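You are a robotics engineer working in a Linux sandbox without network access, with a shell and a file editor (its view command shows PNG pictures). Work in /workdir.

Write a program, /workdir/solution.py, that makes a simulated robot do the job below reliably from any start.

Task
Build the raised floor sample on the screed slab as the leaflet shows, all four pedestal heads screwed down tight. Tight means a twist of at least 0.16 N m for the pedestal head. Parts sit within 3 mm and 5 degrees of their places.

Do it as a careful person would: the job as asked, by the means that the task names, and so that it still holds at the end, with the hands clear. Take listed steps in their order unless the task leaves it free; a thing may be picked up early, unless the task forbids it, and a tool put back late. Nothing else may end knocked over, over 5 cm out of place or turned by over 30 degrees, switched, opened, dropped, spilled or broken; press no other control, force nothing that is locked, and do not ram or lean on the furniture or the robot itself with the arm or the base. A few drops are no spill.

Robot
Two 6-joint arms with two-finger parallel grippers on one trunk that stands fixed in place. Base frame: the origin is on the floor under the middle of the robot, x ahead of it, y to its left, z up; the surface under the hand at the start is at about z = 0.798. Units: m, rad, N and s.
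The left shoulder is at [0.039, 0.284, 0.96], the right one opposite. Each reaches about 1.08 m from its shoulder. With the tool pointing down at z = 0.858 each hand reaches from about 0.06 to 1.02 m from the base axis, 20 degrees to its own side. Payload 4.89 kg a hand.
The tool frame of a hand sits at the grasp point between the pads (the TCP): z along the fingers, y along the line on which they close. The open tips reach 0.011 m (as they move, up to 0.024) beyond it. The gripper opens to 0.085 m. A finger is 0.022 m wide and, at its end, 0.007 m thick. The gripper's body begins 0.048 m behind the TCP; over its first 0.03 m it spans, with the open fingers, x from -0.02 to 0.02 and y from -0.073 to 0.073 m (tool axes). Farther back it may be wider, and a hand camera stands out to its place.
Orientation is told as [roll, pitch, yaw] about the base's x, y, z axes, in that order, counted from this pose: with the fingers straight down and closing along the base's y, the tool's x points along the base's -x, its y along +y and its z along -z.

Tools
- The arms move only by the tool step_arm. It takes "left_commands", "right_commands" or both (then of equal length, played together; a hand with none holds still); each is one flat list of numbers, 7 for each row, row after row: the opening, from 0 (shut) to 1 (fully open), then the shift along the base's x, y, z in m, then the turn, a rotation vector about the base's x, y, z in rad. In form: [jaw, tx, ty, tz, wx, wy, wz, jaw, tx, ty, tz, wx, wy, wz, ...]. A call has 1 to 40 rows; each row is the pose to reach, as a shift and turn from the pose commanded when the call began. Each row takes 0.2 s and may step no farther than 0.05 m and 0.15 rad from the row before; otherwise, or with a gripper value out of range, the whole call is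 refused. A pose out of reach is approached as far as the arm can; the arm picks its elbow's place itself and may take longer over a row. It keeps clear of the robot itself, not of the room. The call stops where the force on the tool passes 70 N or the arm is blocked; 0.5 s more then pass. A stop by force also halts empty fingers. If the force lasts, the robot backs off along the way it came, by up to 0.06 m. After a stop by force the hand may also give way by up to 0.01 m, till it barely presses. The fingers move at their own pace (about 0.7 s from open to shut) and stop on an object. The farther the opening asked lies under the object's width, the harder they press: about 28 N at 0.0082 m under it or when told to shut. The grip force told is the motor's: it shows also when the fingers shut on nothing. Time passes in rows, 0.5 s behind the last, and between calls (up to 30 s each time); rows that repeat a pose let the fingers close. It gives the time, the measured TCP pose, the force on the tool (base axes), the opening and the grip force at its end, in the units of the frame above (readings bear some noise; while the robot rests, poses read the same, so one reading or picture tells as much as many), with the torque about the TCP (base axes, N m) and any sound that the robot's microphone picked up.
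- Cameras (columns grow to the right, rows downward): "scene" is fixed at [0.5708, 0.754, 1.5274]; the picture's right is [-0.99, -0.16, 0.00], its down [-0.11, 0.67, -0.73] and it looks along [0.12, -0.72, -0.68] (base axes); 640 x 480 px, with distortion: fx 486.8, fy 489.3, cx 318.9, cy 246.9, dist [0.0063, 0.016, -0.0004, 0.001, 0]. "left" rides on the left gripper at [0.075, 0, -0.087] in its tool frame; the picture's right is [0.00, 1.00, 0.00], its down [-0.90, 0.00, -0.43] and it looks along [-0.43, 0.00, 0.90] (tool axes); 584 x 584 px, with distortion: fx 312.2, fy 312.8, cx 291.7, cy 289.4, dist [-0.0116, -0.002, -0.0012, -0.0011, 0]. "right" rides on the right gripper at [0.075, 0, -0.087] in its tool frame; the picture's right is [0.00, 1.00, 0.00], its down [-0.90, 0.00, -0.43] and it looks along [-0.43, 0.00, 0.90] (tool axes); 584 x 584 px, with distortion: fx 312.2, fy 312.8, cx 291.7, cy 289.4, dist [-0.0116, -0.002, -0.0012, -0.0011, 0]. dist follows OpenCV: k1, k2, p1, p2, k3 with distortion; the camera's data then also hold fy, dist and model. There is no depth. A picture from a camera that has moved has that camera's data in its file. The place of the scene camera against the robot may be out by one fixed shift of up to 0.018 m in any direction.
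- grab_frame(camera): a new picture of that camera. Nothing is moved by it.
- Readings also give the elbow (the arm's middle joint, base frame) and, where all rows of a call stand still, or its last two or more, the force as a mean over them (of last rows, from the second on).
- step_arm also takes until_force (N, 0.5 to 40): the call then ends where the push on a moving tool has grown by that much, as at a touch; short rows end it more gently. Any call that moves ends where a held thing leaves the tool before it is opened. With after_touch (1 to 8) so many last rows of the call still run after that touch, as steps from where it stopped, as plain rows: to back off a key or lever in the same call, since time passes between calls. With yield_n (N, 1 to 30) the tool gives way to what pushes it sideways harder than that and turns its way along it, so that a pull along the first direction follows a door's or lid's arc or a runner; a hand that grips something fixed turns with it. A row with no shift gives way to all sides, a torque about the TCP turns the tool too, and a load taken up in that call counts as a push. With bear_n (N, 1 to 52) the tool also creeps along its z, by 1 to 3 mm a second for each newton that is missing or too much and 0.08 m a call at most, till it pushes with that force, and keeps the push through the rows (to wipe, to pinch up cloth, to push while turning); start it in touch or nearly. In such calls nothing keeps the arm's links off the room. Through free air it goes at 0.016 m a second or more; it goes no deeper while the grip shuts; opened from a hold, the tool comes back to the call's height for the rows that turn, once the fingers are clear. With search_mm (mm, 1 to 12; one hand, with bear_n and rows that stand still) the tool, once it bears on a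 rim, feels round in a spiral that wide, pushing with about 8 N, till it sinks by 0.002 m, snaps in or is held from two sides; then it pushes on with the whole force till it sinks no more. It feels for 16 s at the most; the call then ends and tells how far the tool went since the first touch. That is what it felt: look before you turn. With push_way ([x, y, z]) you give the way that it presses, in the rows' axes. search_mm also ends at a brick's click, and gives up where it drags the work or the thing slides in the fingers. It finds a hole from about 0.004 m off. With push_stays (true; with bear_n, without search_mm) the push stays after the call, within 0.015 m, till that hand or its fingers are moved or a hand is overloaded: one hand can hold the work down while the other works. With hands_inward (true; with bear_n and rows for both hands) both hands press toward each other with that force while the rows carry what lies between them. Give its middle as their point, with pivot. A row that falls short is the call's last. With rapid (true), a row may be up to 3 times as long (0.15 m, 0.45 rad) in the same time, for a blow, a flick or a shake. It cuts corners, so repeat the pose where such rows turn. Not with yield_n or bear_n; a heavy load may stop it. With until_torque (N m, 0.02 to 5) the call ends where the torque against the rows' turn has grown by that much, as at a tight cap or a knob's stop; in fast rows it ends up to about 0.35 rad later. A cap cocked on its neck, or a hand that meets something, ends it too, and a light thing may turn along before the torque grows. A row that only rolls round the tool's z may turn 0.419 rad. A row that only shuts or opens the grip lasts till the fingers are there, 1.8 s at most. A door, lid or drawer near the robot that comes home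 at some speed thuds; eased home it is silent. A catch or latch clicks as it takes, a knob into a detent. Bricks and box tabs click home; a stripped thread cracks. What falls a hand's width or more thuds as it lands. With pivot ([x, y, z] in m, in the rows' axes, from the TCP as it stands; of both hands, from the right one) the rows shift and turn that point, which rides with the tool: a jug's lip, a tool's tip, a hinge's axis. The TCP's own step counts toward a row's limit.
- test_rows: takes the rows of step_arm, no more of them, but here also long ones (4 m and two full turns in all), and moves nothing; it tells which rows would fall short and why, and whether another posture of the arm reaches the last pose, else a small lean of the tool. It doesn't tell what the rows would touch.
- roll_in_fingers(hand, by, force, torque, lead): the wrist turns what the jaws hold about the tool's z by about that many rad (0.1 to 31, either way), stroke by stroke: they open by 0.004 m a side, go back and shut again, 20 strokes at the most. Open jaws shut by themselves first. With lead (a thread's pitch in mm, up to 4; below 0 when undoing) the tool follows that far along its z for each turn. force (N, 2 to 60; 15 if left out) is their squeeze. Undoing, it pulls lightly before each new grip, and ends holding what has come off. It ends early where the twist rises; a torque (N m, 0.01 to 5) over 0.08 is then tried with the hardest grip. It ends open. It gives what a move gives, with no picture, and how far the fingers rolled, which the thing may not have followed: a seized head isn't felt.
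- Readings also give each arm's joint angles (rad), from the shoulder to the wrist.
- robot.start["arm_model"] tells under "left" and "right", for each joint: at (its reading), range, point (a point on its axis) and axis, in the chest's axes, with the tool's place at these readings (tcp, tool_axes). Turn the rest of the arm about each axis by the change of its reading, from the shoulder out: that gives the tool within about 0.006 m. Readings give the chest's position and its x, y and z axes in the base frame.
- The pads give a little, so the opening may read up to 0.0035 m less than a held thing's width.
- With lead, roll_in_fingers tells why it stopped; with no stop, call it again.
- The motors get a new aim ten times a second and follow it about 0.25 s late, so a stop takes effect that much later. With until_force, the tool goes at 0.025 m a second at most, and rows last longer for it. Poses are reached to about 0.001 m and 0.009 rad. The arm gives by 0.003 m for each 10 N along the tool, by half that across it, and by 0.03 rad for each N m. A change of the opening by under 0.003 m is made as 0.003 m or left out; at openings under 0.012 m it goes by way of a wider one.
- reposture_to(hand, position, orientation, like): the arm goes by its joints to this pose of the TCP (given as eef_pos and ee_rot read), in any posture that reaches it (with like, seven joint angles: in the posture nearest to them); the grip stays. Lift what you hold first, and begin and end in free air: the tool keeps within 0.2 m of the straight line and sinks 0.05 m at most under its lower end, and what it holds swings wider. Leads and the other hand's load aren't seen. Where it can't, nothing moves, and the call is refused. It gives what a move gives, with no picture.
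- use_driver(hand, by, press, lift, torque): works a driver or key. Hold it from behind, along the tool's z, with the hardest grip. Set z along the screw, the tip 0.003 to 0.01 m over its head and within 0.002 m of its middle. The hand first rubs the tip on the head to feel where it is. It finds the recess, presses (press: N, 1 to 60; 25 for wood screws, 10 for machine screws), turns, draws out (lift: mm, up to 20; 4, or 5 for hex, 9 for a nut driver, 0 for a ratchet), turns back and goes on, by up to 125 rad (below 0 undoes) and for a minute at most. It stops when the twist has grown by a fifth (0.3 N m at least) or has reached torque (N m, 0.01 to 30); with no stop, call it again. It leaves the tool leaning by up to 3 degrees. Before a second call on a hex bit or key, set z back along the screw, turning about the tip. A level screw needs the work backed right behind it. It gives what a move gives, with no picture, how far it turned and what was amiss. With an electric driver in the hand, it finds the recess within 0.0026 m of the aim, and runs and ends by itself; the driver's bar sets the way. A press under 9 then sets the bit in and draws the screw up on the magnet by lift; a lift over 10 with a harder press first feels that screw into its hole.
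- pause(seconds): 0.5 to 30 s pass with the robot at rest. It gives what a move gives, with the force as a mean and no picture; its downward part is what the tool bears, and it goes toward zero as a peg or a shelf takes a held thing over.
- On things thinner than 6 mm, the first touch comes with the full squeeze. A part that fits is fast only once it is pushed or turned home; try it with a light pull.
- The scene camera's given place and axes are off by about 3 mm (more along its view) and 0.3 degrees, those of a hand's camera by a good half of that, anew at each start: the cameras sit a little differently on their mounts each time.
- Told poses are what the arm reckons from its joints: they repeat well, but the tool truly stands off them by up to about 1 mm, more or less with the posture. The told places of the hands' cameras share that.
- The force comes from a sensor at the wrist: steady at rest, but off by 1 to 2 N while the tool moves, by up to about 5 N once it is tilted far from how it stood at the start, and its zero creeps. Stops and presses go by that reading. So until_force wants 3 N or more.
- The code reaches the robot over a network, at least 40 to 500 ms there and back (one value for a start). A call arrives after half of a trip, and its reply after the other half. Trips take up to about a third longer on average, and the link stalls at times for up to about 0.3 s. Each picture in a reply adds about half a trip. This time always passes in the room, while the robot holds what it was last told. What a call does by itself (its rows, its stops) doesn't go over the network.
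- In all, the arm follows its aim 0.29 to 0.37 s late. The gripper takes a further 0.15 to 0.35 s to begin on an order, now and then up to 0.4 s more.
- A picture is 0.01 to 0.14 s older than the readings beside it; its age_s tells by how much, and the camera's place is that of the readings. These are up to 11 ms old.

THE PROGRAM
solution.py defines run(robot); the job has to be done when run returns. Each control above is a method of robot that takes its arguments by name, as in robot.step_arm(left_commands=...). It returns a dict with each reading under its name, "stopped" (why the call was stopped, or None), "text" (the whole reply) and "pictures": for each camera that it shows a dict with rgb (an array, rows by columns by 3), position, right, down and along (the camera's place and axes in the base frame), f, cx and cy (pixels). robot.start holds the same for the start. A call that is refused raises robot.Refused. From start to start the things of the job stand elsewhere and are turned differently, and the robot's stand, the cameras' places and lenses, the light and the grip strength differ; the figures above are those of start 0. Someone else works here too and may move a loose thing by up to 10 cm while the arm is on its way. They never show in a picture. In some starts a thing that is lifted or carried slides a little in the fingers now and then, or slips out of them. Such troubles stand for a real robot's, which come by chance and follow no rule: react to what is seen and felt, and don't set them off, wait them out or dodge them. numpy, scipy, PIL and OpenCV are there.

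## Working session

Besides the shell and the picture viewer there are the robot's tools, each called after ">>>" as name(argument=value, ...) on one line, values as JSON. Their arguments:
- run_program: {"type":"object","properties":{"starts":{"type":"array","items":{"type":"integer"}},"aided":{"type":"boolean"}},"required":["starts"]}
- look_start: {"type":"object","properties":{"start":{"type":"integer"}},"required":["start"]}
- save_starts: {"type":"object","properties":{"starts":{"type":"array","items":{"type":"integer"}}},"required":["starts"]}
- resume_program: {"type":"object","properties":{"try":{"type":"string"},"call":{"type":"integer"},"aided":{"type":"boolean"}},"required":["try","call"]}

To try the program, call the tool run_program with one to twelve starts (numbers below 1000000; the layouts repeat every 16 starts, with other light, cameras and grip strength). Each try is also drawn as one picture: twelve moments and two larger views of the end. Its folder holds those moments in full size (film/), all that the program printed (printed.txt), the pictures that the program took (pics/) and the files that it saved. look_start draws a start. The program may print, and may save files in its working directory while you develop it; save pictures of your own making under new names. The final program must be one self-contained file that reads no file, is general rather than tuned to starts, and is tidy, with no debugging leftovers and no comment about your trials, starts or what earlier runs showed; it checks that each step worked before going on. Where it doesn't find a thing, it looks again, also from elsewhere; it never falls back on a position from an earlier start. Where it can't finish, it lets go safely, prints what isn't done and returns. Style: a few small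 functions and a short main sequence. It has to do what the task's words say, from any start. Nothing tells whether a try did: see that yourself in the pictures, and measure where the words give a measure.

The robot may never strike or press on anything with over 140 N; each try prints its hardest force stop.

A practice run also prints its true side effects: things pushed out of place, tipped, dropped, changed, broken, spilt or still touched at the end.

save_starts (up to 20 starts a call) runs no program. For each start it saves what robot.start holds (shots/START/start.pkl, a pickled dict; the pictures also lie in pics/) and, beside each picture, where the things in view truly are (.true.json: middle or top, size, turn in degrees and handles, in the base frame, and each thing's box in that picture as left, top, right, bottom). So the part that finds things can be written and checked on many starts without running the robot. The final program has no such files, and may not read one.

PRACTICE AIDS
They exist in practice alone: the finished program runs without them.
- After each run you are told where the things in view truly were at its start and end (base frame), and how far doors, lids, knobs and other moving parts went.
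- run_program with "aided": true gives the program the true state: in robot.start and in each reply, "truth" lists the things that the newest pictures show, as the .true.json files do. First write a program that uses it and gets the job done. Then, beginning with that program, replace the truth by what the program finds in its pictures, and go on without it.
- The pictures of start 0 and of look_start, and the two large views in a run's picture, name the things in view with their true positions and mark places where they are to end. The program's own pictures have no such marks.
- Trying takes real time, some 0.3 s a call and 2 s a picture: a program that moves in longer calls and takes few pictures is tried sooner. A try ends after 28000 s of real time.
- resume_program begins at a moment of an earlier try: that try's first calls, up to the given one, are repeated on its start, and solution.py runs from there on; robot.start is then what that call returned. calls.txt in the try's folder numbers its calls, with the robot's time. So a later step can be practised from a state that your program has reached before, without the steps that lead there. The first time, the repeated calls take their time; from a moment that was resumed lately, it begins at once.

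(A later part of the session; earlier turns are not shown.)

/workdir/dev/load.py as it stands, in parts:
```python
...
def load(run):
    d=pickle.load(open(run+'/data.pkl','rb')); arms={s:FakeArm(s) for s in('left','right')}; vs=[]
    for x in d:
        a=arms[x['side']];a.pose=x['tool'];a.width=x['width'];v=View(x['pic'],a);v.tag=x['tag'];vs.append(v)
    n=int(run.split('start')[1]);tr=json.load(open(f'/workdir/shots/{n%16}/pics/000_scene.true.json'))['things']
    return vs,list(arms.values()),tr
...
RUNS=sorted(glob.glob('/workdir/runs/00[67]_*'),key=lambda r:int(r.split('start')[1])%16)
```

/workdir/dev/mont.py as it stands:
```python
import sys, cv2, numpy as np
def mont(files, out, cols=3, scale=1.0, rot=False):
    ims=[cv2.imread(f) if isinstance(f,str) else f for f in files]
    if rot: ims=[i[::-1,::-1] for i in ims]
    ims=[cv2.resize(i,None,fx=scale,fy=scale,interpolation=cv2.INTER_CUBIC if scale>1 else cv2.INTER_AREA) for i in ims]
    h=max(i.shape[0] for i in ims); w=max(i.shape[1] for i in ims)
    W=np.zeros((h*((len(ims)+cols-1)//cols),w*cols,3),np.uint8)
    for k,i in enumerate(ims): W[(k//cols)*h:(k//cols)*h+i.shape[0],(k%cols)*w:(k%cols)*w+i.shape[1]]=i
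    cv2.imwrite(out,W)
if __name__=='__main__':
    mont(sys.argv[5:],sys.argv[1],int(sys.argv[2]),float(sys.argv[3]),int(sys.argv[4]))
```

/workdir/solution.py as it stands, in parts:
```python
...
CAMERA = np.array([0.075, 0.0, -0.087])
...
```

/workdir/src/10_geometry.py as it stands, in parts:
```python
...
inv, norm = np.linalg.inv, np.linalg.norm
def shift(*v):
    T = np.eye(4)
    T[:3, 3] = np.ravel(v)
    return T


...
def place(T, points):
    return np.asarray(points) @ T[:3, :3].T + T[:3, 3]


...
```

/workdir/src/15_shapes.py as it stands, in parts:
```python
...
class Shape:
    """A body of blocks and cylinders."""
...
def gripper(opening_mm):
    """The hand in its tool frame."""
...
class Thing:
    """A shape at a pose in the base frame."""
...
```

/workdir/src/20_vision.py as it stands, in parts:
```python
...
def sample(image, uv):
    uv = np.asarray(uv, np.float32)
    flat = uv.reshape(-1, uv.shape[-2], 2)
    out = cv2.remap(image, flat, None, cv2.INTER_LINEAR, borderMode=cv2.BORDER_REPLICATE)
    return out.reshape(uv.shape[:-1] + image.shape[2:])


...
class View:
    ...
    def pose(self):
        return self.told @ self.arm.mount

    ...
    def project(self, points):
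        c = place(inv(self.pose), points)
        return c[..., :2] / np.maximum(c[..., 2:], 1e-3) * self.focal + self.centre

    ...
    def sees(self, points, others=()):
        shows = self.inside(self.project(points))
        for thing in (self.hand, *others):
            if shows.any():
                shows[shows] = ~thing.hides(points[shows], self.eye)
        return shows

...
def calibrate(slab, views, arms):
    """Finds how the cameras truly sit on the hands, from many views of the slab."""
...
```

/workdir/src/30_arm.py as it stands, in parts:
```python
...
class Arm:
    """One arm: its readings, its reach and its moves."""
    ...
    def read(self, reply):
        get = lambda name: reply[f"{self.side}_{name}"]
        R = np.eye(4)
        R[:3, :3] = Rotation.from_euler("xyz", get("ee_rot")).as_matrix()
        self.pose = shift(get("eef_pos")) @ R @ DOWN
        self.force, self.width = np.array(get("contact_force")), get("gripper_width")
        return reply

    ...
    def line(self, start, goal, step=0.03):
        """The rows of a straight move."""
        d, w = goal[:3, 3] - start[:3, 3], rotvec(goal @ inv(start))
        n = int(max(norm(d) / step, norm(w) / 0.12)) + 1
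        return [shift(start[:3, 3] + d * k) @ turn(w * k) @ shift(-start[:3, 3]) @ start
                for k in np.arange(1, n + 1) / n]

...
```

View /workdir/my/b.png

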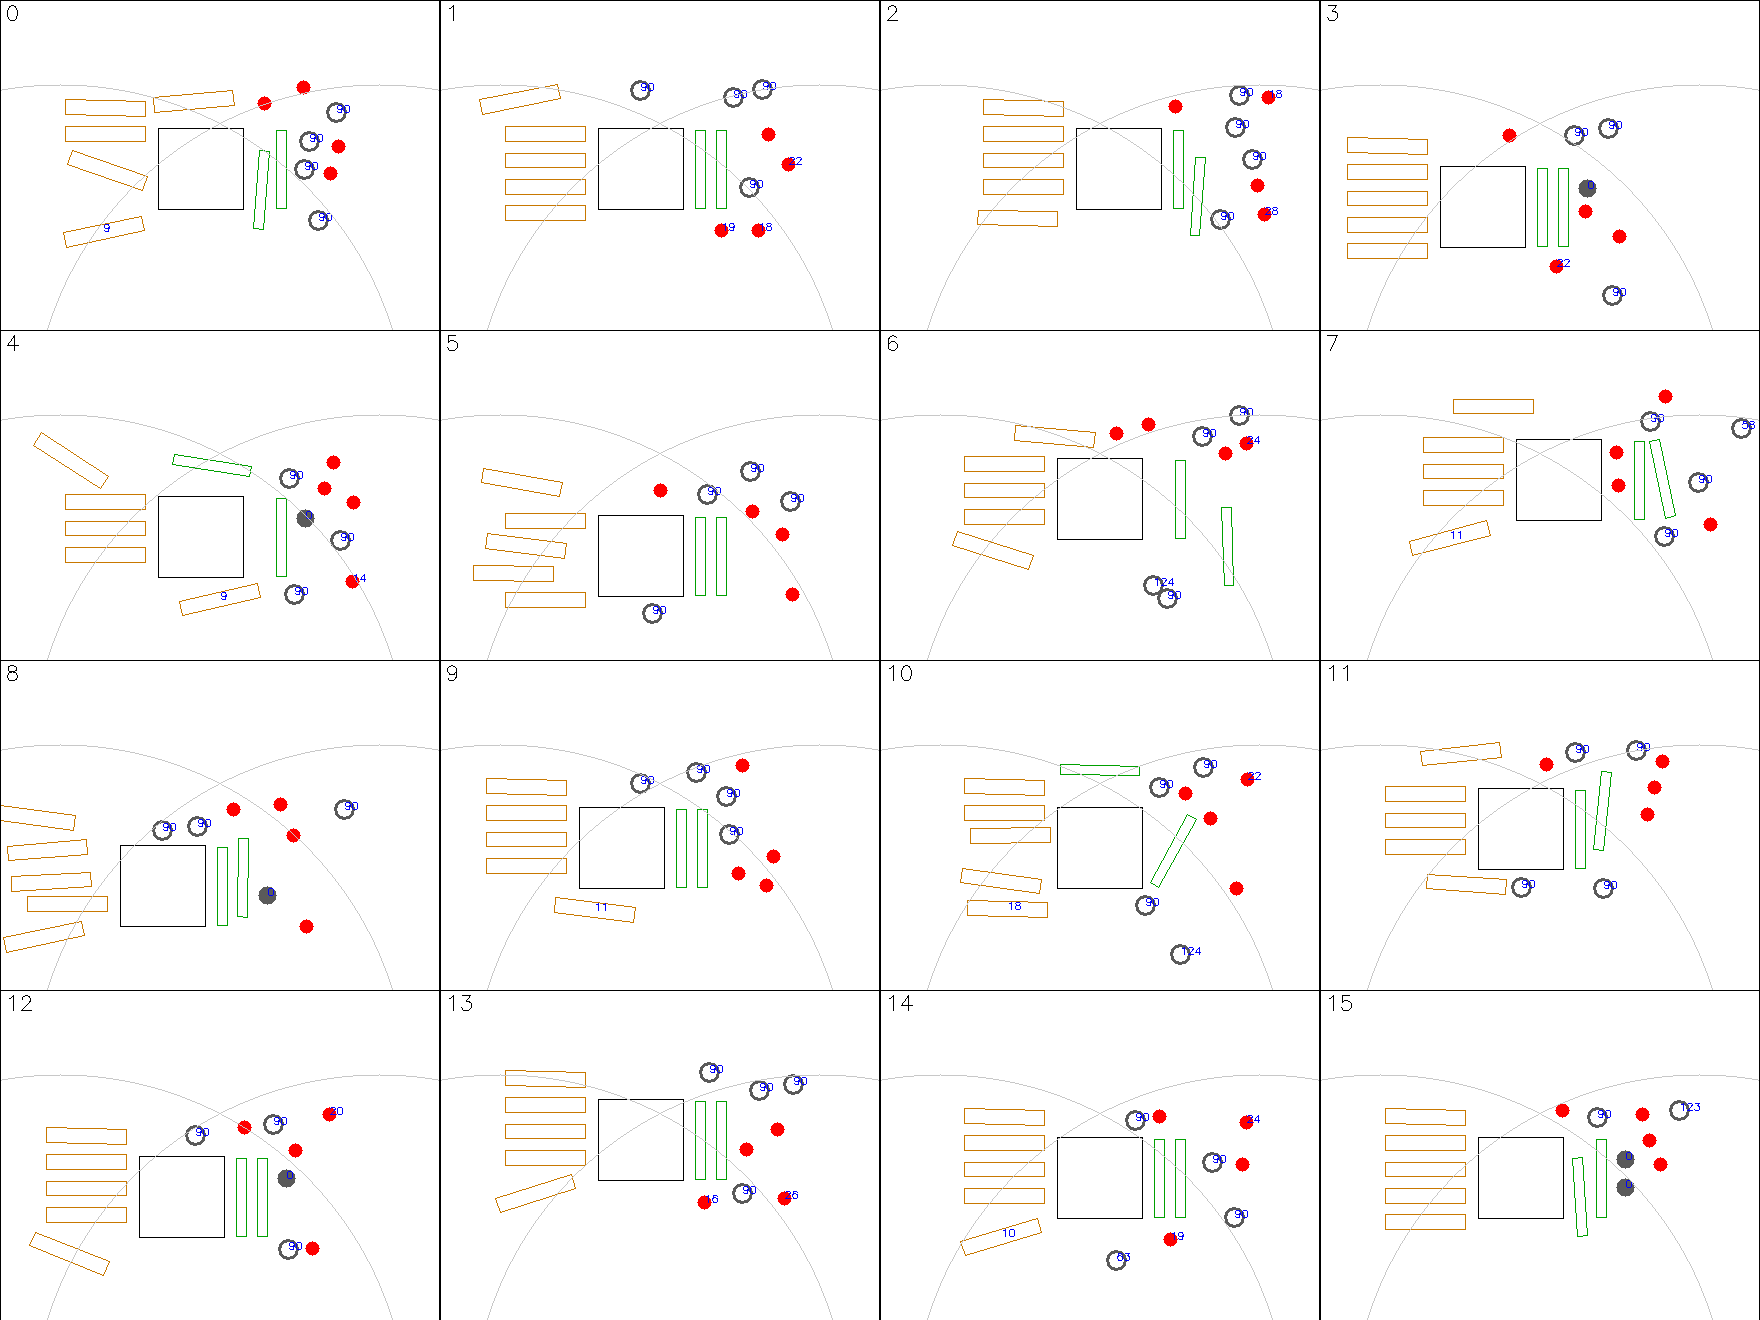

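```bash
cd /workdir && cat > dev/t3.py <<'EOF'
exec(open('dev/load.py').read())
# overlay hand model on scene pictures
def proj(pic,P):
    R=np.array([pic['right'],pic['down'],pic['along']]);c=(P-pic['position'])@R.T
    return c[:,:2]/c[:,2:]*[pic['f'],pic['fy']]+[pic['cx'],pic['cy']]
ims=[]
for k in (0,1,2,3,4,5,6,7,8):
    s=pickle.load(open(f'shots/{k}/start.pkl','rb'));pic=s['pictures']['scene']
    class Rb: start=s
    best=None
    for side in('left','right'):
        a=Arm(Rb,side);c=proj(pic,place(a.pose,[[0,0,-.09]]))[0];d=norm(a.pose[:3,3]-pic['position'])
        if 60<c[0]<580 and 60<c[1]<420 and (best is None or d<best[0]): best=d,a,c
    if not best: continue
    d,a,c=best;S=4;im=cv2.resize(pic['rgb'][...,::-1],None,fx=S,fy=S,interpolation=cv2.INTER_CUBIC);im=(255*(im/255.)**.6).astype(np.uint8)
    for p in proj(pic,place(a.pose,gripper(85).points[::2])): cv2.circle(im,tuple(((p+.5)*S).astype(int)),1,(0,255,0),-1)
    for p in proj(pic,place(a.pose,[CAMERA])): cv2.circle(im,tuple(((p+.5)*S).astype(int)),4,(0,0,255),-1)
    im=cv2.copyMakeBorder(im,400,400,400,400,0);u,v=(c*S+400).astype(int);ims.append(im[v-300:v+300,u-300:u+300]);print(k,a.side,d,pic['position'])
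mont(ims,'my/a.png',3)
EOF
OMP_NUM_THREADS=1 python dev/t3.py; cat runs/004_start15/printed.txt | cut -c1-400 | head -40
```

```text
0 left 0.6678612430737392 [0.5708 0.754  1.5274]
1 left 1.4776671005338111 [0.3032 1.3837 1.9325]
2 left 0.6800112131428422 [0.6373 0.512  1.7083]
3 right 0.668020426334405 [ 0.4172 -0.5561  1.5681]
4 right 1.321241911990382 [ 0.1732 -0.995   2.2469]
5 right 0.795590327995508 [ 0.1431 -0.3483  1.7359]
6 left 0.7050243541892719 [0.4768 0.7199 1.5712]
7 left 1.0271838686428054 [0.4065 0.9814 1.6204]
8 right 0.772090130748995 [ 0.2481 -0.7081  1.4733]
at head t 6.8 [ 0.6771 -0.2255  0.8387] [0. 0. 0.] F [ 0.4 -0.2  0.8] M [0.04 0.06 0.01] w 0.0638 0.0 None []
shut t 9.2 [ 0.6772 -0.2255  0.839 ] [0. 0. 0.] F [ 0.3 -0.3  0.7] M [0.04 0.04 0.01] w 0.0441 29.5 None []
lift t 10.7 [ 0.6771 -0.2255  0.9204] [0. 0. 0.] F [ 0.1 -0.5  0.4] M [ 0.08  0.01 -0.03] w 0.0441 29.7 None []
   TRUTH pedestal head [0.677, -0.225, 0.915] -90.0 0 [0.888, 0.942]
over t 15.0 [ 0.6392 -0.0243  0.894 ] [0. 0. 0.] F [ 0.2 -0.2  0.8] M [0.03 0.03 0.  ] w 0.0441 29.8 None []
   TRUTH pedestal head [0.639, -0.024, 0.889] -90.0 0 [0.862, 0.916]
touch t 17.7 [ 0.639  -0.0251  0.8858] [-0.002  0.     0.   ] F [-0.7 -0.1  1.1] M [-0.09 -0.08  0.  ] w 0.0441 30.0 stopped in row 6 (right hand): the force on the tool changed by as much as was asked; the commanded pose now lies on the row's line, as far along as the tool got ["stopped in row 6 (right hand): the force on the tool changed by as much as was asked; the commanded pose now lies on th
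   TRUTH pedestal head [0.639, -0.025, 0.881] -90.0 0 [0.854, 0.908]
bear t 20.5 [ 0.639  -0.0251  0.8858] [-0.002 -0.002  0.   ] F [-1.4 -0.6  5.2] M [-0.06 -0.04 -0.01] w 0.0441 30.0 None []
   TRUTH pedestal head [0.639, -0.025, 0.881] -90.0 0 [0.854, 0.908]
roll t 51.1 [ 0.6387 -0.0249  0.8833] [ 0.002 -0.003  0.005] F [ 0.6 -0.6  0.6] M [ 0.09  0.06 -0.01] w 0.0642 0.0 None ['fingers rolled: 6.283', 'strokes: 4']
   TRUTH pedestal head [0.639, -0.025, 0.878] -89.0 0 [0.851, 0.905]
dict_keys(['stopped', 'text', 'clock', 'left_eef_pos', 'left_ee_rot', 'left_contact_force', 'left_mean force', 'left_moment', 'left_gripper_width', 'left_finger_force', 'left_joint angles', 'left_elbow', 'right_eef_pos', 'right_ee_rot', 'right_contact_force', 'right_mean force', 'right_moment', 'right_gripper_width', 'right_finger_force', 'right_joint angles', 'right_elbow', 'chest position', 'che
roll t 82.9 [ 0.6387 -0.025   0.8808] [-0.007 -0.012  0.012] F [-0.3 -0.4  0.7] M [ 0.06 -0.03 -0.02] w 0.0642 0.0 None ['fingers rolled: 6.283', 'strokes: 4']
   TRUTH pedestal head [0.639, -0.025, 0.875] -89.0 0 [0.848, 0.902]
roll t 122.4 [ 0.639  -0.0247  0.8784] [-0.01  -0.005  0.07 ] F [ 0.1 -0.4  0.8] M [0.06 0.02 0.  ] w 0.0642 0.0 the twist at the wrist rose to the torque asked for ['fingers rolled: 5.445', 'strokes: 5', 'stopped: the twist at the wrist rose to the torque asked for']
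   TRUTH pedestal head [0.639, -0.025, 0.872] -87.0 0 [0.845, 0.899]
roll t 136.2 [ 0.639  -0.0248  0.8788] [-0.009 -0.005  0.021] F [ 0.3 -0.3  0.5] M [0.04 0.05 0.  ] w 0.0642 0.0 the twist at the wrist rose to the torque asked for ['fingers rolled: 0.017', 'strokes: 2', 'stopped: the twist at the wrist rose to the torque asked for']
   TRUTH pedestal head [0.639, -0.025, 0.872] -88.0 0 [0.845, 0.899]
roll t 150.0 [ 0.639  -0.025   0.8795] [-0.007 -0.005 -0.031] F [ 0.3 -0.3  0.4] M [ 0.03  0.06 -0.01] w 0.0642 0.0 the twist at the wrist rose to the torque asked for ['fingers rolled: 0.017', 'strokes: 2', 'stopped: the twist at the wrist rose to the torque asked for']
   TRUTH pedestal head [0.639, -0.025, 0.872] -88.0 0 [0.845, 0.899]
   TRUTH pedestal head [0.639, -0.025, 0.872] -88.0 0 [0.845, 0.899]
at head t 158.0 [ 0.7519 -0.2256  0.8384] [ 0.    -0.002  0.   ] F [-0.5 -0.4  0.8] M [ 0.07 -0.07  0.01] w 0.0642 0.0 None []
shut t 160.5 [ 0.7519 -0.2256  0.8386] [ 0.    -0.002  0.   ] F [-0.5 -0.3  0.8] M [ 0.05 -0.06  0.01] w 0.0441 29.6 None []
lift t 162.1 [ 0.752  -0.2259  0.9198] [ 0.    -0.002  0.   ] F [ 0.4 -0.6  0.1] M [ 0.1   0.06 -0.01] w 0.0441 29.7 None []
   TRUTH pedestal head [0.752, -0.226, 0.915] -90.0 0 [0.888, 0.942]
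over t 166.3 [ 0.7668 -0.0251  0.8933] [ 0.    -0.002  0.   ] F [ 0.2 -0.2  0.5] M [0.05 0.02 0.02] w 0.0441 29.2 None []
   TRUTH pedestal head [0.767, -0.025, 0.889] -90.0 0 [0.862, 0.916]
touch t 169.1 [ 0.7662 -0.0249  0.8865] [ 0.    -0.002  0.   ] F [-0.1 -0.3  1.9] M [0.04 0.06 0.02] w 0.0441 29.9 stopped in row 7 (right hand): the force on the tool changed by as much as was asked; the commanded pose now lies on the row's line, as far along as the tool got ["stopped in row 7 (right hand): the force on the tool changed by as much as was asked; the commanded pose now lies on the 
   TRUTH pedestal head [0.767, -0.025, 0.882] -90.0 3 [0.854, 0.91]
bear t 171.9 [ 0.7663 -0.0248  0.8864] [ 0.    -0.002  0.   ] F [-3.3 -1.8  5.5] M [0.02 0.06 0.02] w 0.0441 30.3 None []
   TRUTH pedestal head [0.767, -0.025, 0.882] -90.0 3 [0.854, 0.91]
roll t 202.5 [ 0.7659 -0.0255  0.8838] [ 0.004 -0.011  0.   ] F [ 0.3 -0.7  0.7] M [0.12 0.06 0.01] w 0.0642 0.1 None ['fingers rolled: 6.283', 'strokes: 4']
   TRUTH pedestal head [0.766, -0.025, 0.879] -90.0 0 [0.852, 0.906]
dict_keys(['stopped', 'text', 'clock', 'left_eef_pos', 'left_ee_rot', 'left_contact_force', 'left_mean force', 'left_moment', 'left_gripper_width', 'left_finger_force', 'left_joint angles', 'left_elbow', 'right_eef_pos', 'right_ee_rot', 'right_contact_force', 'right_mean force', 'right_moment', 'right_gripper_width', 'right_finger_force', 'right_joint angles', 'right_elbow', 'chest position', 'che
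roll t 234.1 [ 0.7662 -0.0252  0.8814] [-0.005 -0.016  0.005] F [ 0.1 -0.8  0.2] M [ 0.12  0.01 -0.01] w 0.0642 0.1 None ['fingers rolled: 6.283', 'strokes: 4']
   TRUTH pedestal head [0.766, -0.025, 0.876] -90.0 0 [0.849, 0.903]
roll t 266.6 [ 0.7655 -0.0255  0.8784] [-0.007 -0.021  0.009] F [ 0.  -0.4  0.9] M [0.05 0.01 0.02] w 0.0642 0.2 None ['fingers rolled: 6.283', 'strokes: 4']
   TRUTH pedestal head [0.766, -0.025, 0.873] -90.0 0 [0.846, 0.9]
roll t 283.9 [ 0.7657 -0.0253  0.8776] [ 0.003 -0.011 -1.613] F [ 0.  -0.6  0.6] M [ 0.1   0.01 -0.01] w 0.0638 0.0 the twist at the wrist rose to the torque asked for ['fingers rolled: 1.414', 'strokes: 3', 'stopped: the twist at the wrist rose to the torque asked for']
```

View /workdir/my/a.png

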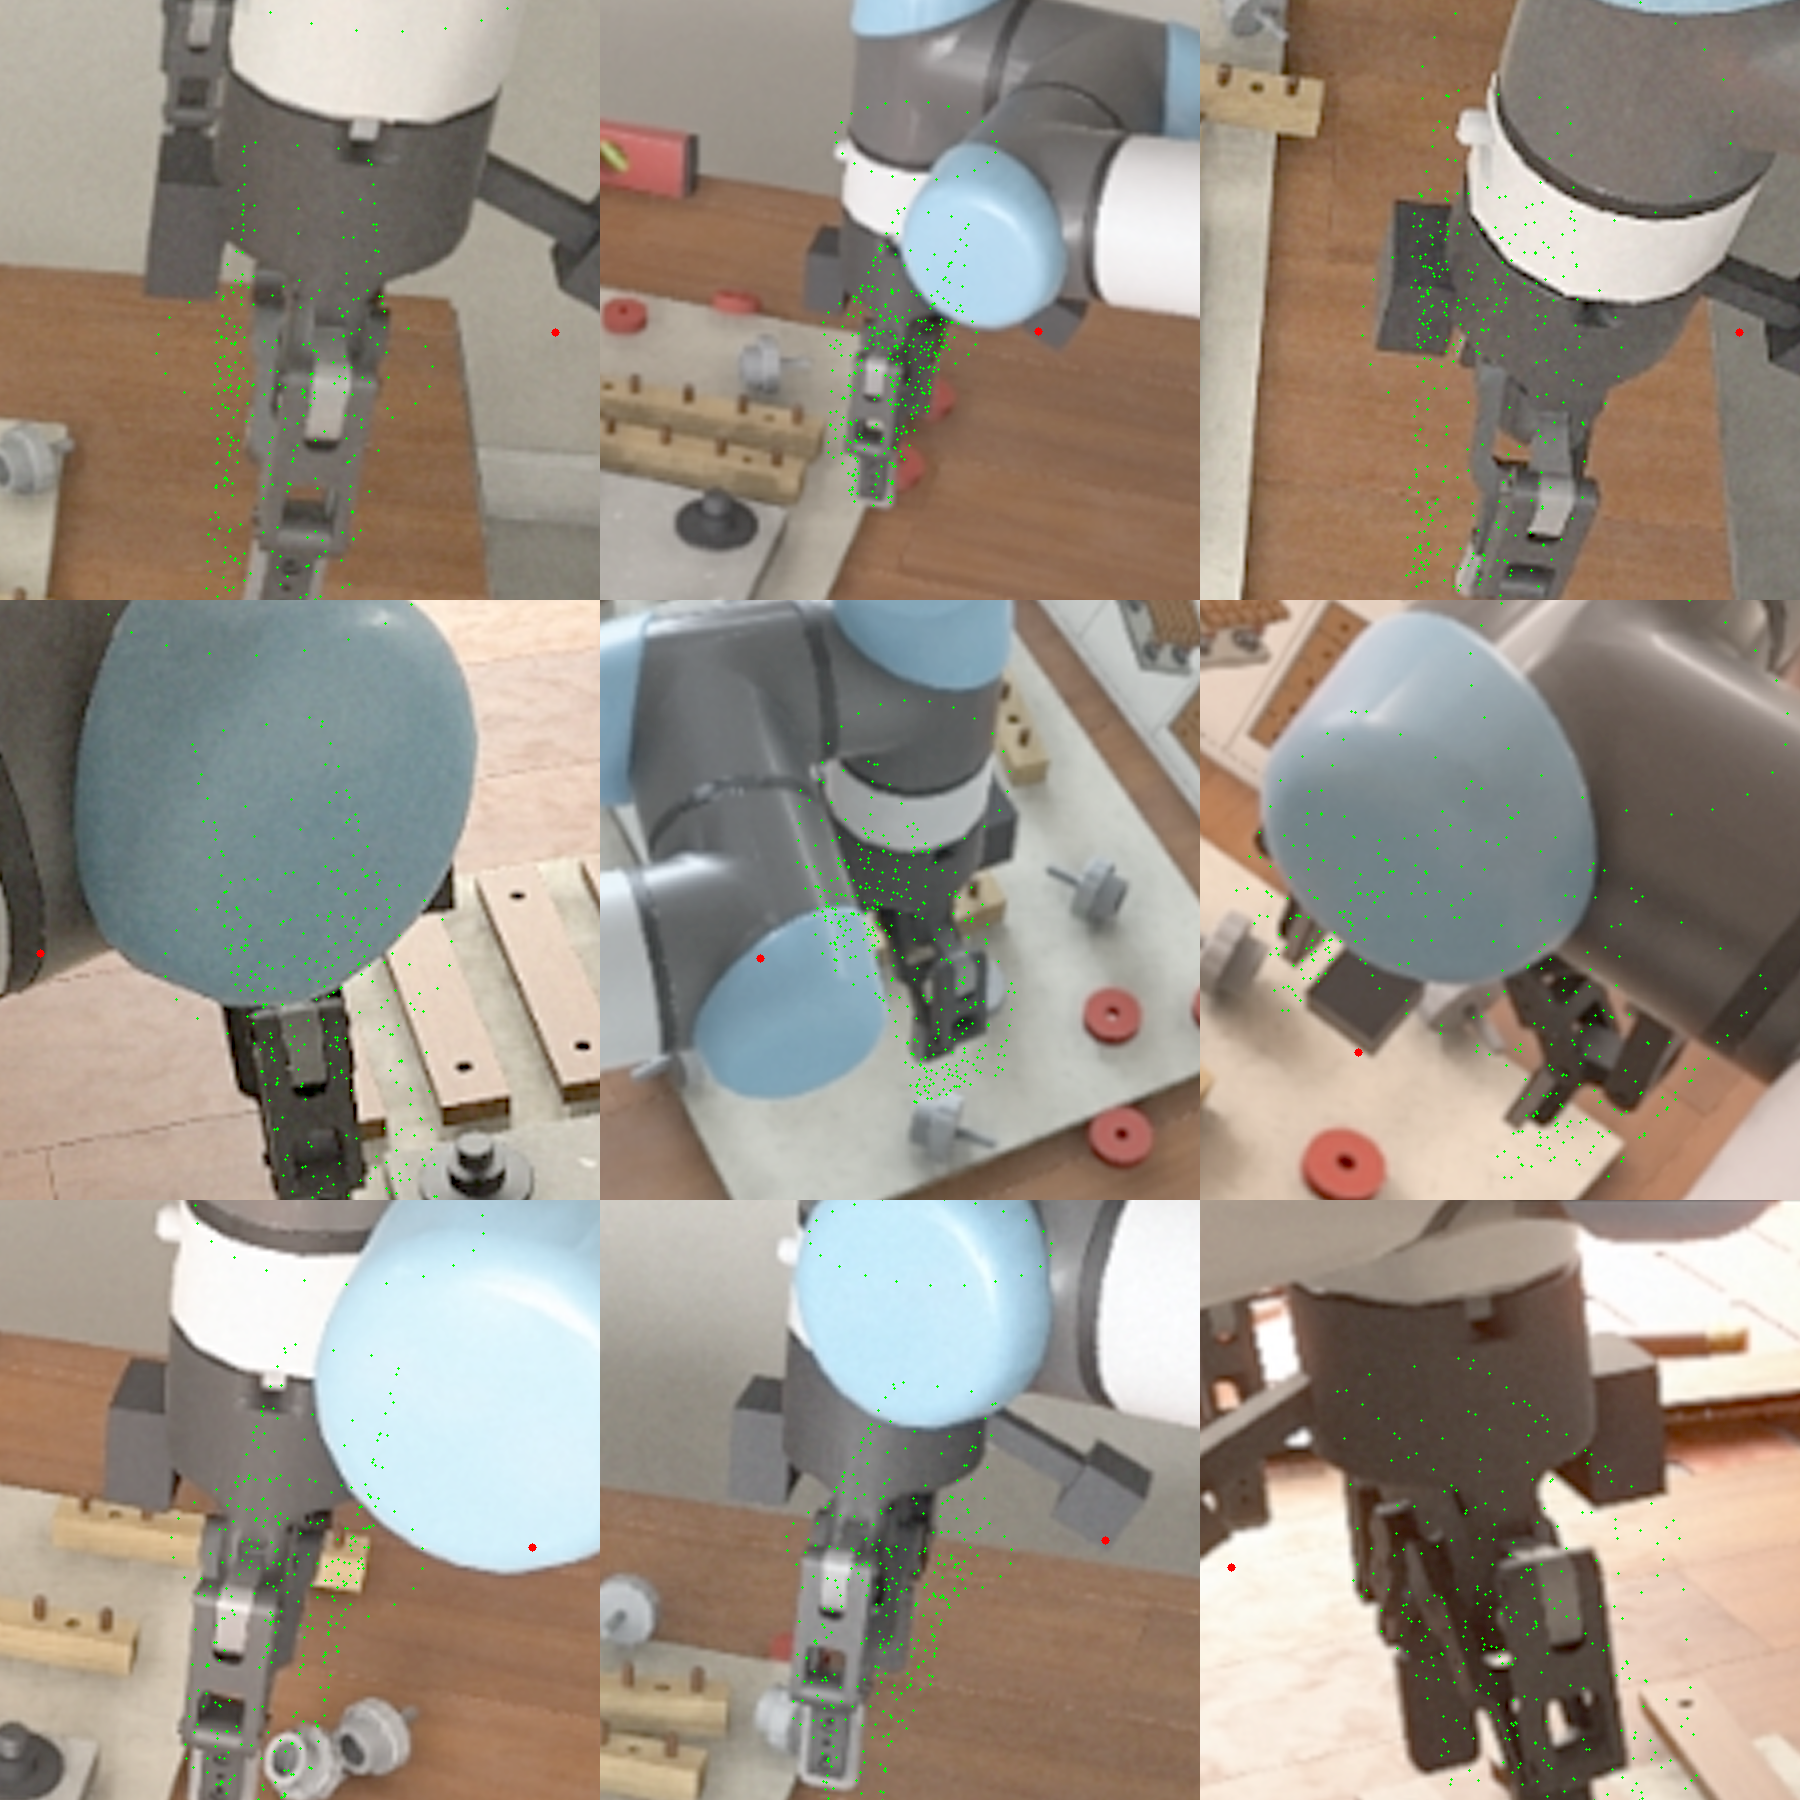

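```bash
cd /workdir && cat > dev/t4.py <<'EOF'
exec(open('dev/load.py').read())
# calibrate once per layout and cache; draw mosaics relative to the slab
import os
ims=[]
for k in range(16):
    run=RUNS[k];vs,arms,tr=load(run);c=[t for t in tr if 'slab' in t['name']][0]['centre']
    slab=Thing('slab',shift(c[0],c[1],.807));calibrate(slab,vs,arms)
    mat=Thing('mat',slab.pose@shift(.044,0,0));sv=[v for v in vs if v.tag=='survey']
    out=[]
    for hx,hy in product((195,200,205),(375,380,385)):
        m=Thing('mat',mat.pose,Shape([box(hx,hy,(-9,0))],.02));s=fit(m,sv,[slab],(10,8,6,4,3,2),(.01,.01,1e-5,1e-5,1e-5,.02));out.append((round(s,2),hx,hy,(m.pose[:3,3]-slab.pose[:3,3]).round(4)))
    print(k,(slab.pose[:3,3]-[c[0],c[1],.807]).round(4),max(out,key=lambda o:o[0]),flush=True)
    if k in(0,3,7,8):
        xs=np.arange(.55,-.55,-.0015);ys=np.arange(.7,-.7,-.0015);P=np.stack(np.broadcast_arrays(xs[:,None]+c[0],ys[None]+c[1],.798),-1)
        im=np.zeros(P.shape,np.float32);best=np.full(P.shape[:2],9.)
        for v in sv:
            ok=cv2.resize(v.sees(P[::4,::4].reshape(-1,3)).reshape(P[::4,::4].shape[:2]).astype(np.uint8),P.shape[1::-1],interpolation=0)>0
            d=norm(P-v.eye,axis=2);u=ok&(d<best);best[u]=d[u];im[u]=sample(v.image,v.project(P))[u]
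        im=np.ascontiguousarray(im.clip(0,255).astype(np.uint8)[...,::-1])
        for g in np.arange(-.5,.51,.1): cv2.line(im,(0,int((.55-g)/.0015)),(2000,int((.55-g)/.0015)),(0,255,0));cv2.putText(im,f'{g:.1f}',(0,int((.55-g)/.0015)),0,.5,(0,255,0))
        for g in np.arange(-.6,.61,.1): cv2.line(im,(int((.7-g)/.0015),0),(int((.7-g)/.0015),2000),(0,255,0));cv2.putText(im,f'{g:.1f}',(int((.7-g)/.0015),12),0,.5,(0,255,0))
        ims.append(im)
mont(ims,'my/a.png',2)
EOF
OMP_NUM_THREADS=1 python dev/t4.py
```

```text
0 [ 0.0004 -0.0004 -0.0001] (np.float64(0.6), 195, 380, array([ 0.0447,  0.0001, -0.    ]))
1 [ 0.001   0.0001 -0.    ] (np.float64(0.63), 195, 380, array([ 0.0449, -0.0001, -0.    ]))
2 [-0.0004  0.0009 -0.001 ] (np.float64(0.61), 195, 380, array([0.0446, 0.0004, 0.    ]))
3 [ 0.0005  0.0009 -0.0009] (np.float64(0.61), 200, 380, array([0.0505, 0.0001, 0.    ]))
4 [ 0.     -0.0011 -0.0002] (np.float64(0.61), 200, 380, array([ 0.0508, -0.0001, -0.    ]))
5 [-0.0012  0.0001  0.0002] (np.float64(0.49), 195, 380, array([ 0.0453, -0.0001, -0.    ]))
6 [-0.0005 -0.0005  0.0001] (np.float64(0.68), 200, 380, array([ 0.0495,  0.0001, -0.    ]))
7 [ 0.0001 -0.0008  0.0007] (np.float64(0.62), 195, 380, array([ 0.045 ,  0.0002, -0.    ]))
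8 [0.0004 0.0002 0.0003] (np.float64(0.48), 195, 380, array([ 0.0451,  0.0003, -0.    ]))
9 [ 0.0008 -0.0012 -0.0016] (np.float64(0.61), 195, 380, array([0.0448, 0.0003, 0.    ]))
10 [-0.0008 -0.0002  0.0007] (np.float64(0.6), 195, 380, array([0.0451, 0.0002, 0.    ]))
11 [-0.0008 -0.0002 -0.0017] (np.float64(0.59), 195, 380, array([0.0444, 0.    , 0.    ]))
12 [-0.0005  0.0006 -0.0002] (np.float64(0.68), 205, 380, array([ 0.0546, -0.0001,  0.    ]))
13 [ 0.0002 -0.0005 -0.0004] (np.float64(0.65), 205, 380, array([0.052 , 0.0002, 0.    ]))
14 [ 0.0001 -0.0005 -0.0012] (np.float64(0.59), 195, 380, array([0.0449, 0.0003, 0.    ]))
15 [-0.0007  0.001  -0.0007] (np.float64(0.7), 200, 380, array([0.05  , 0.0003, 0.    ]))
```

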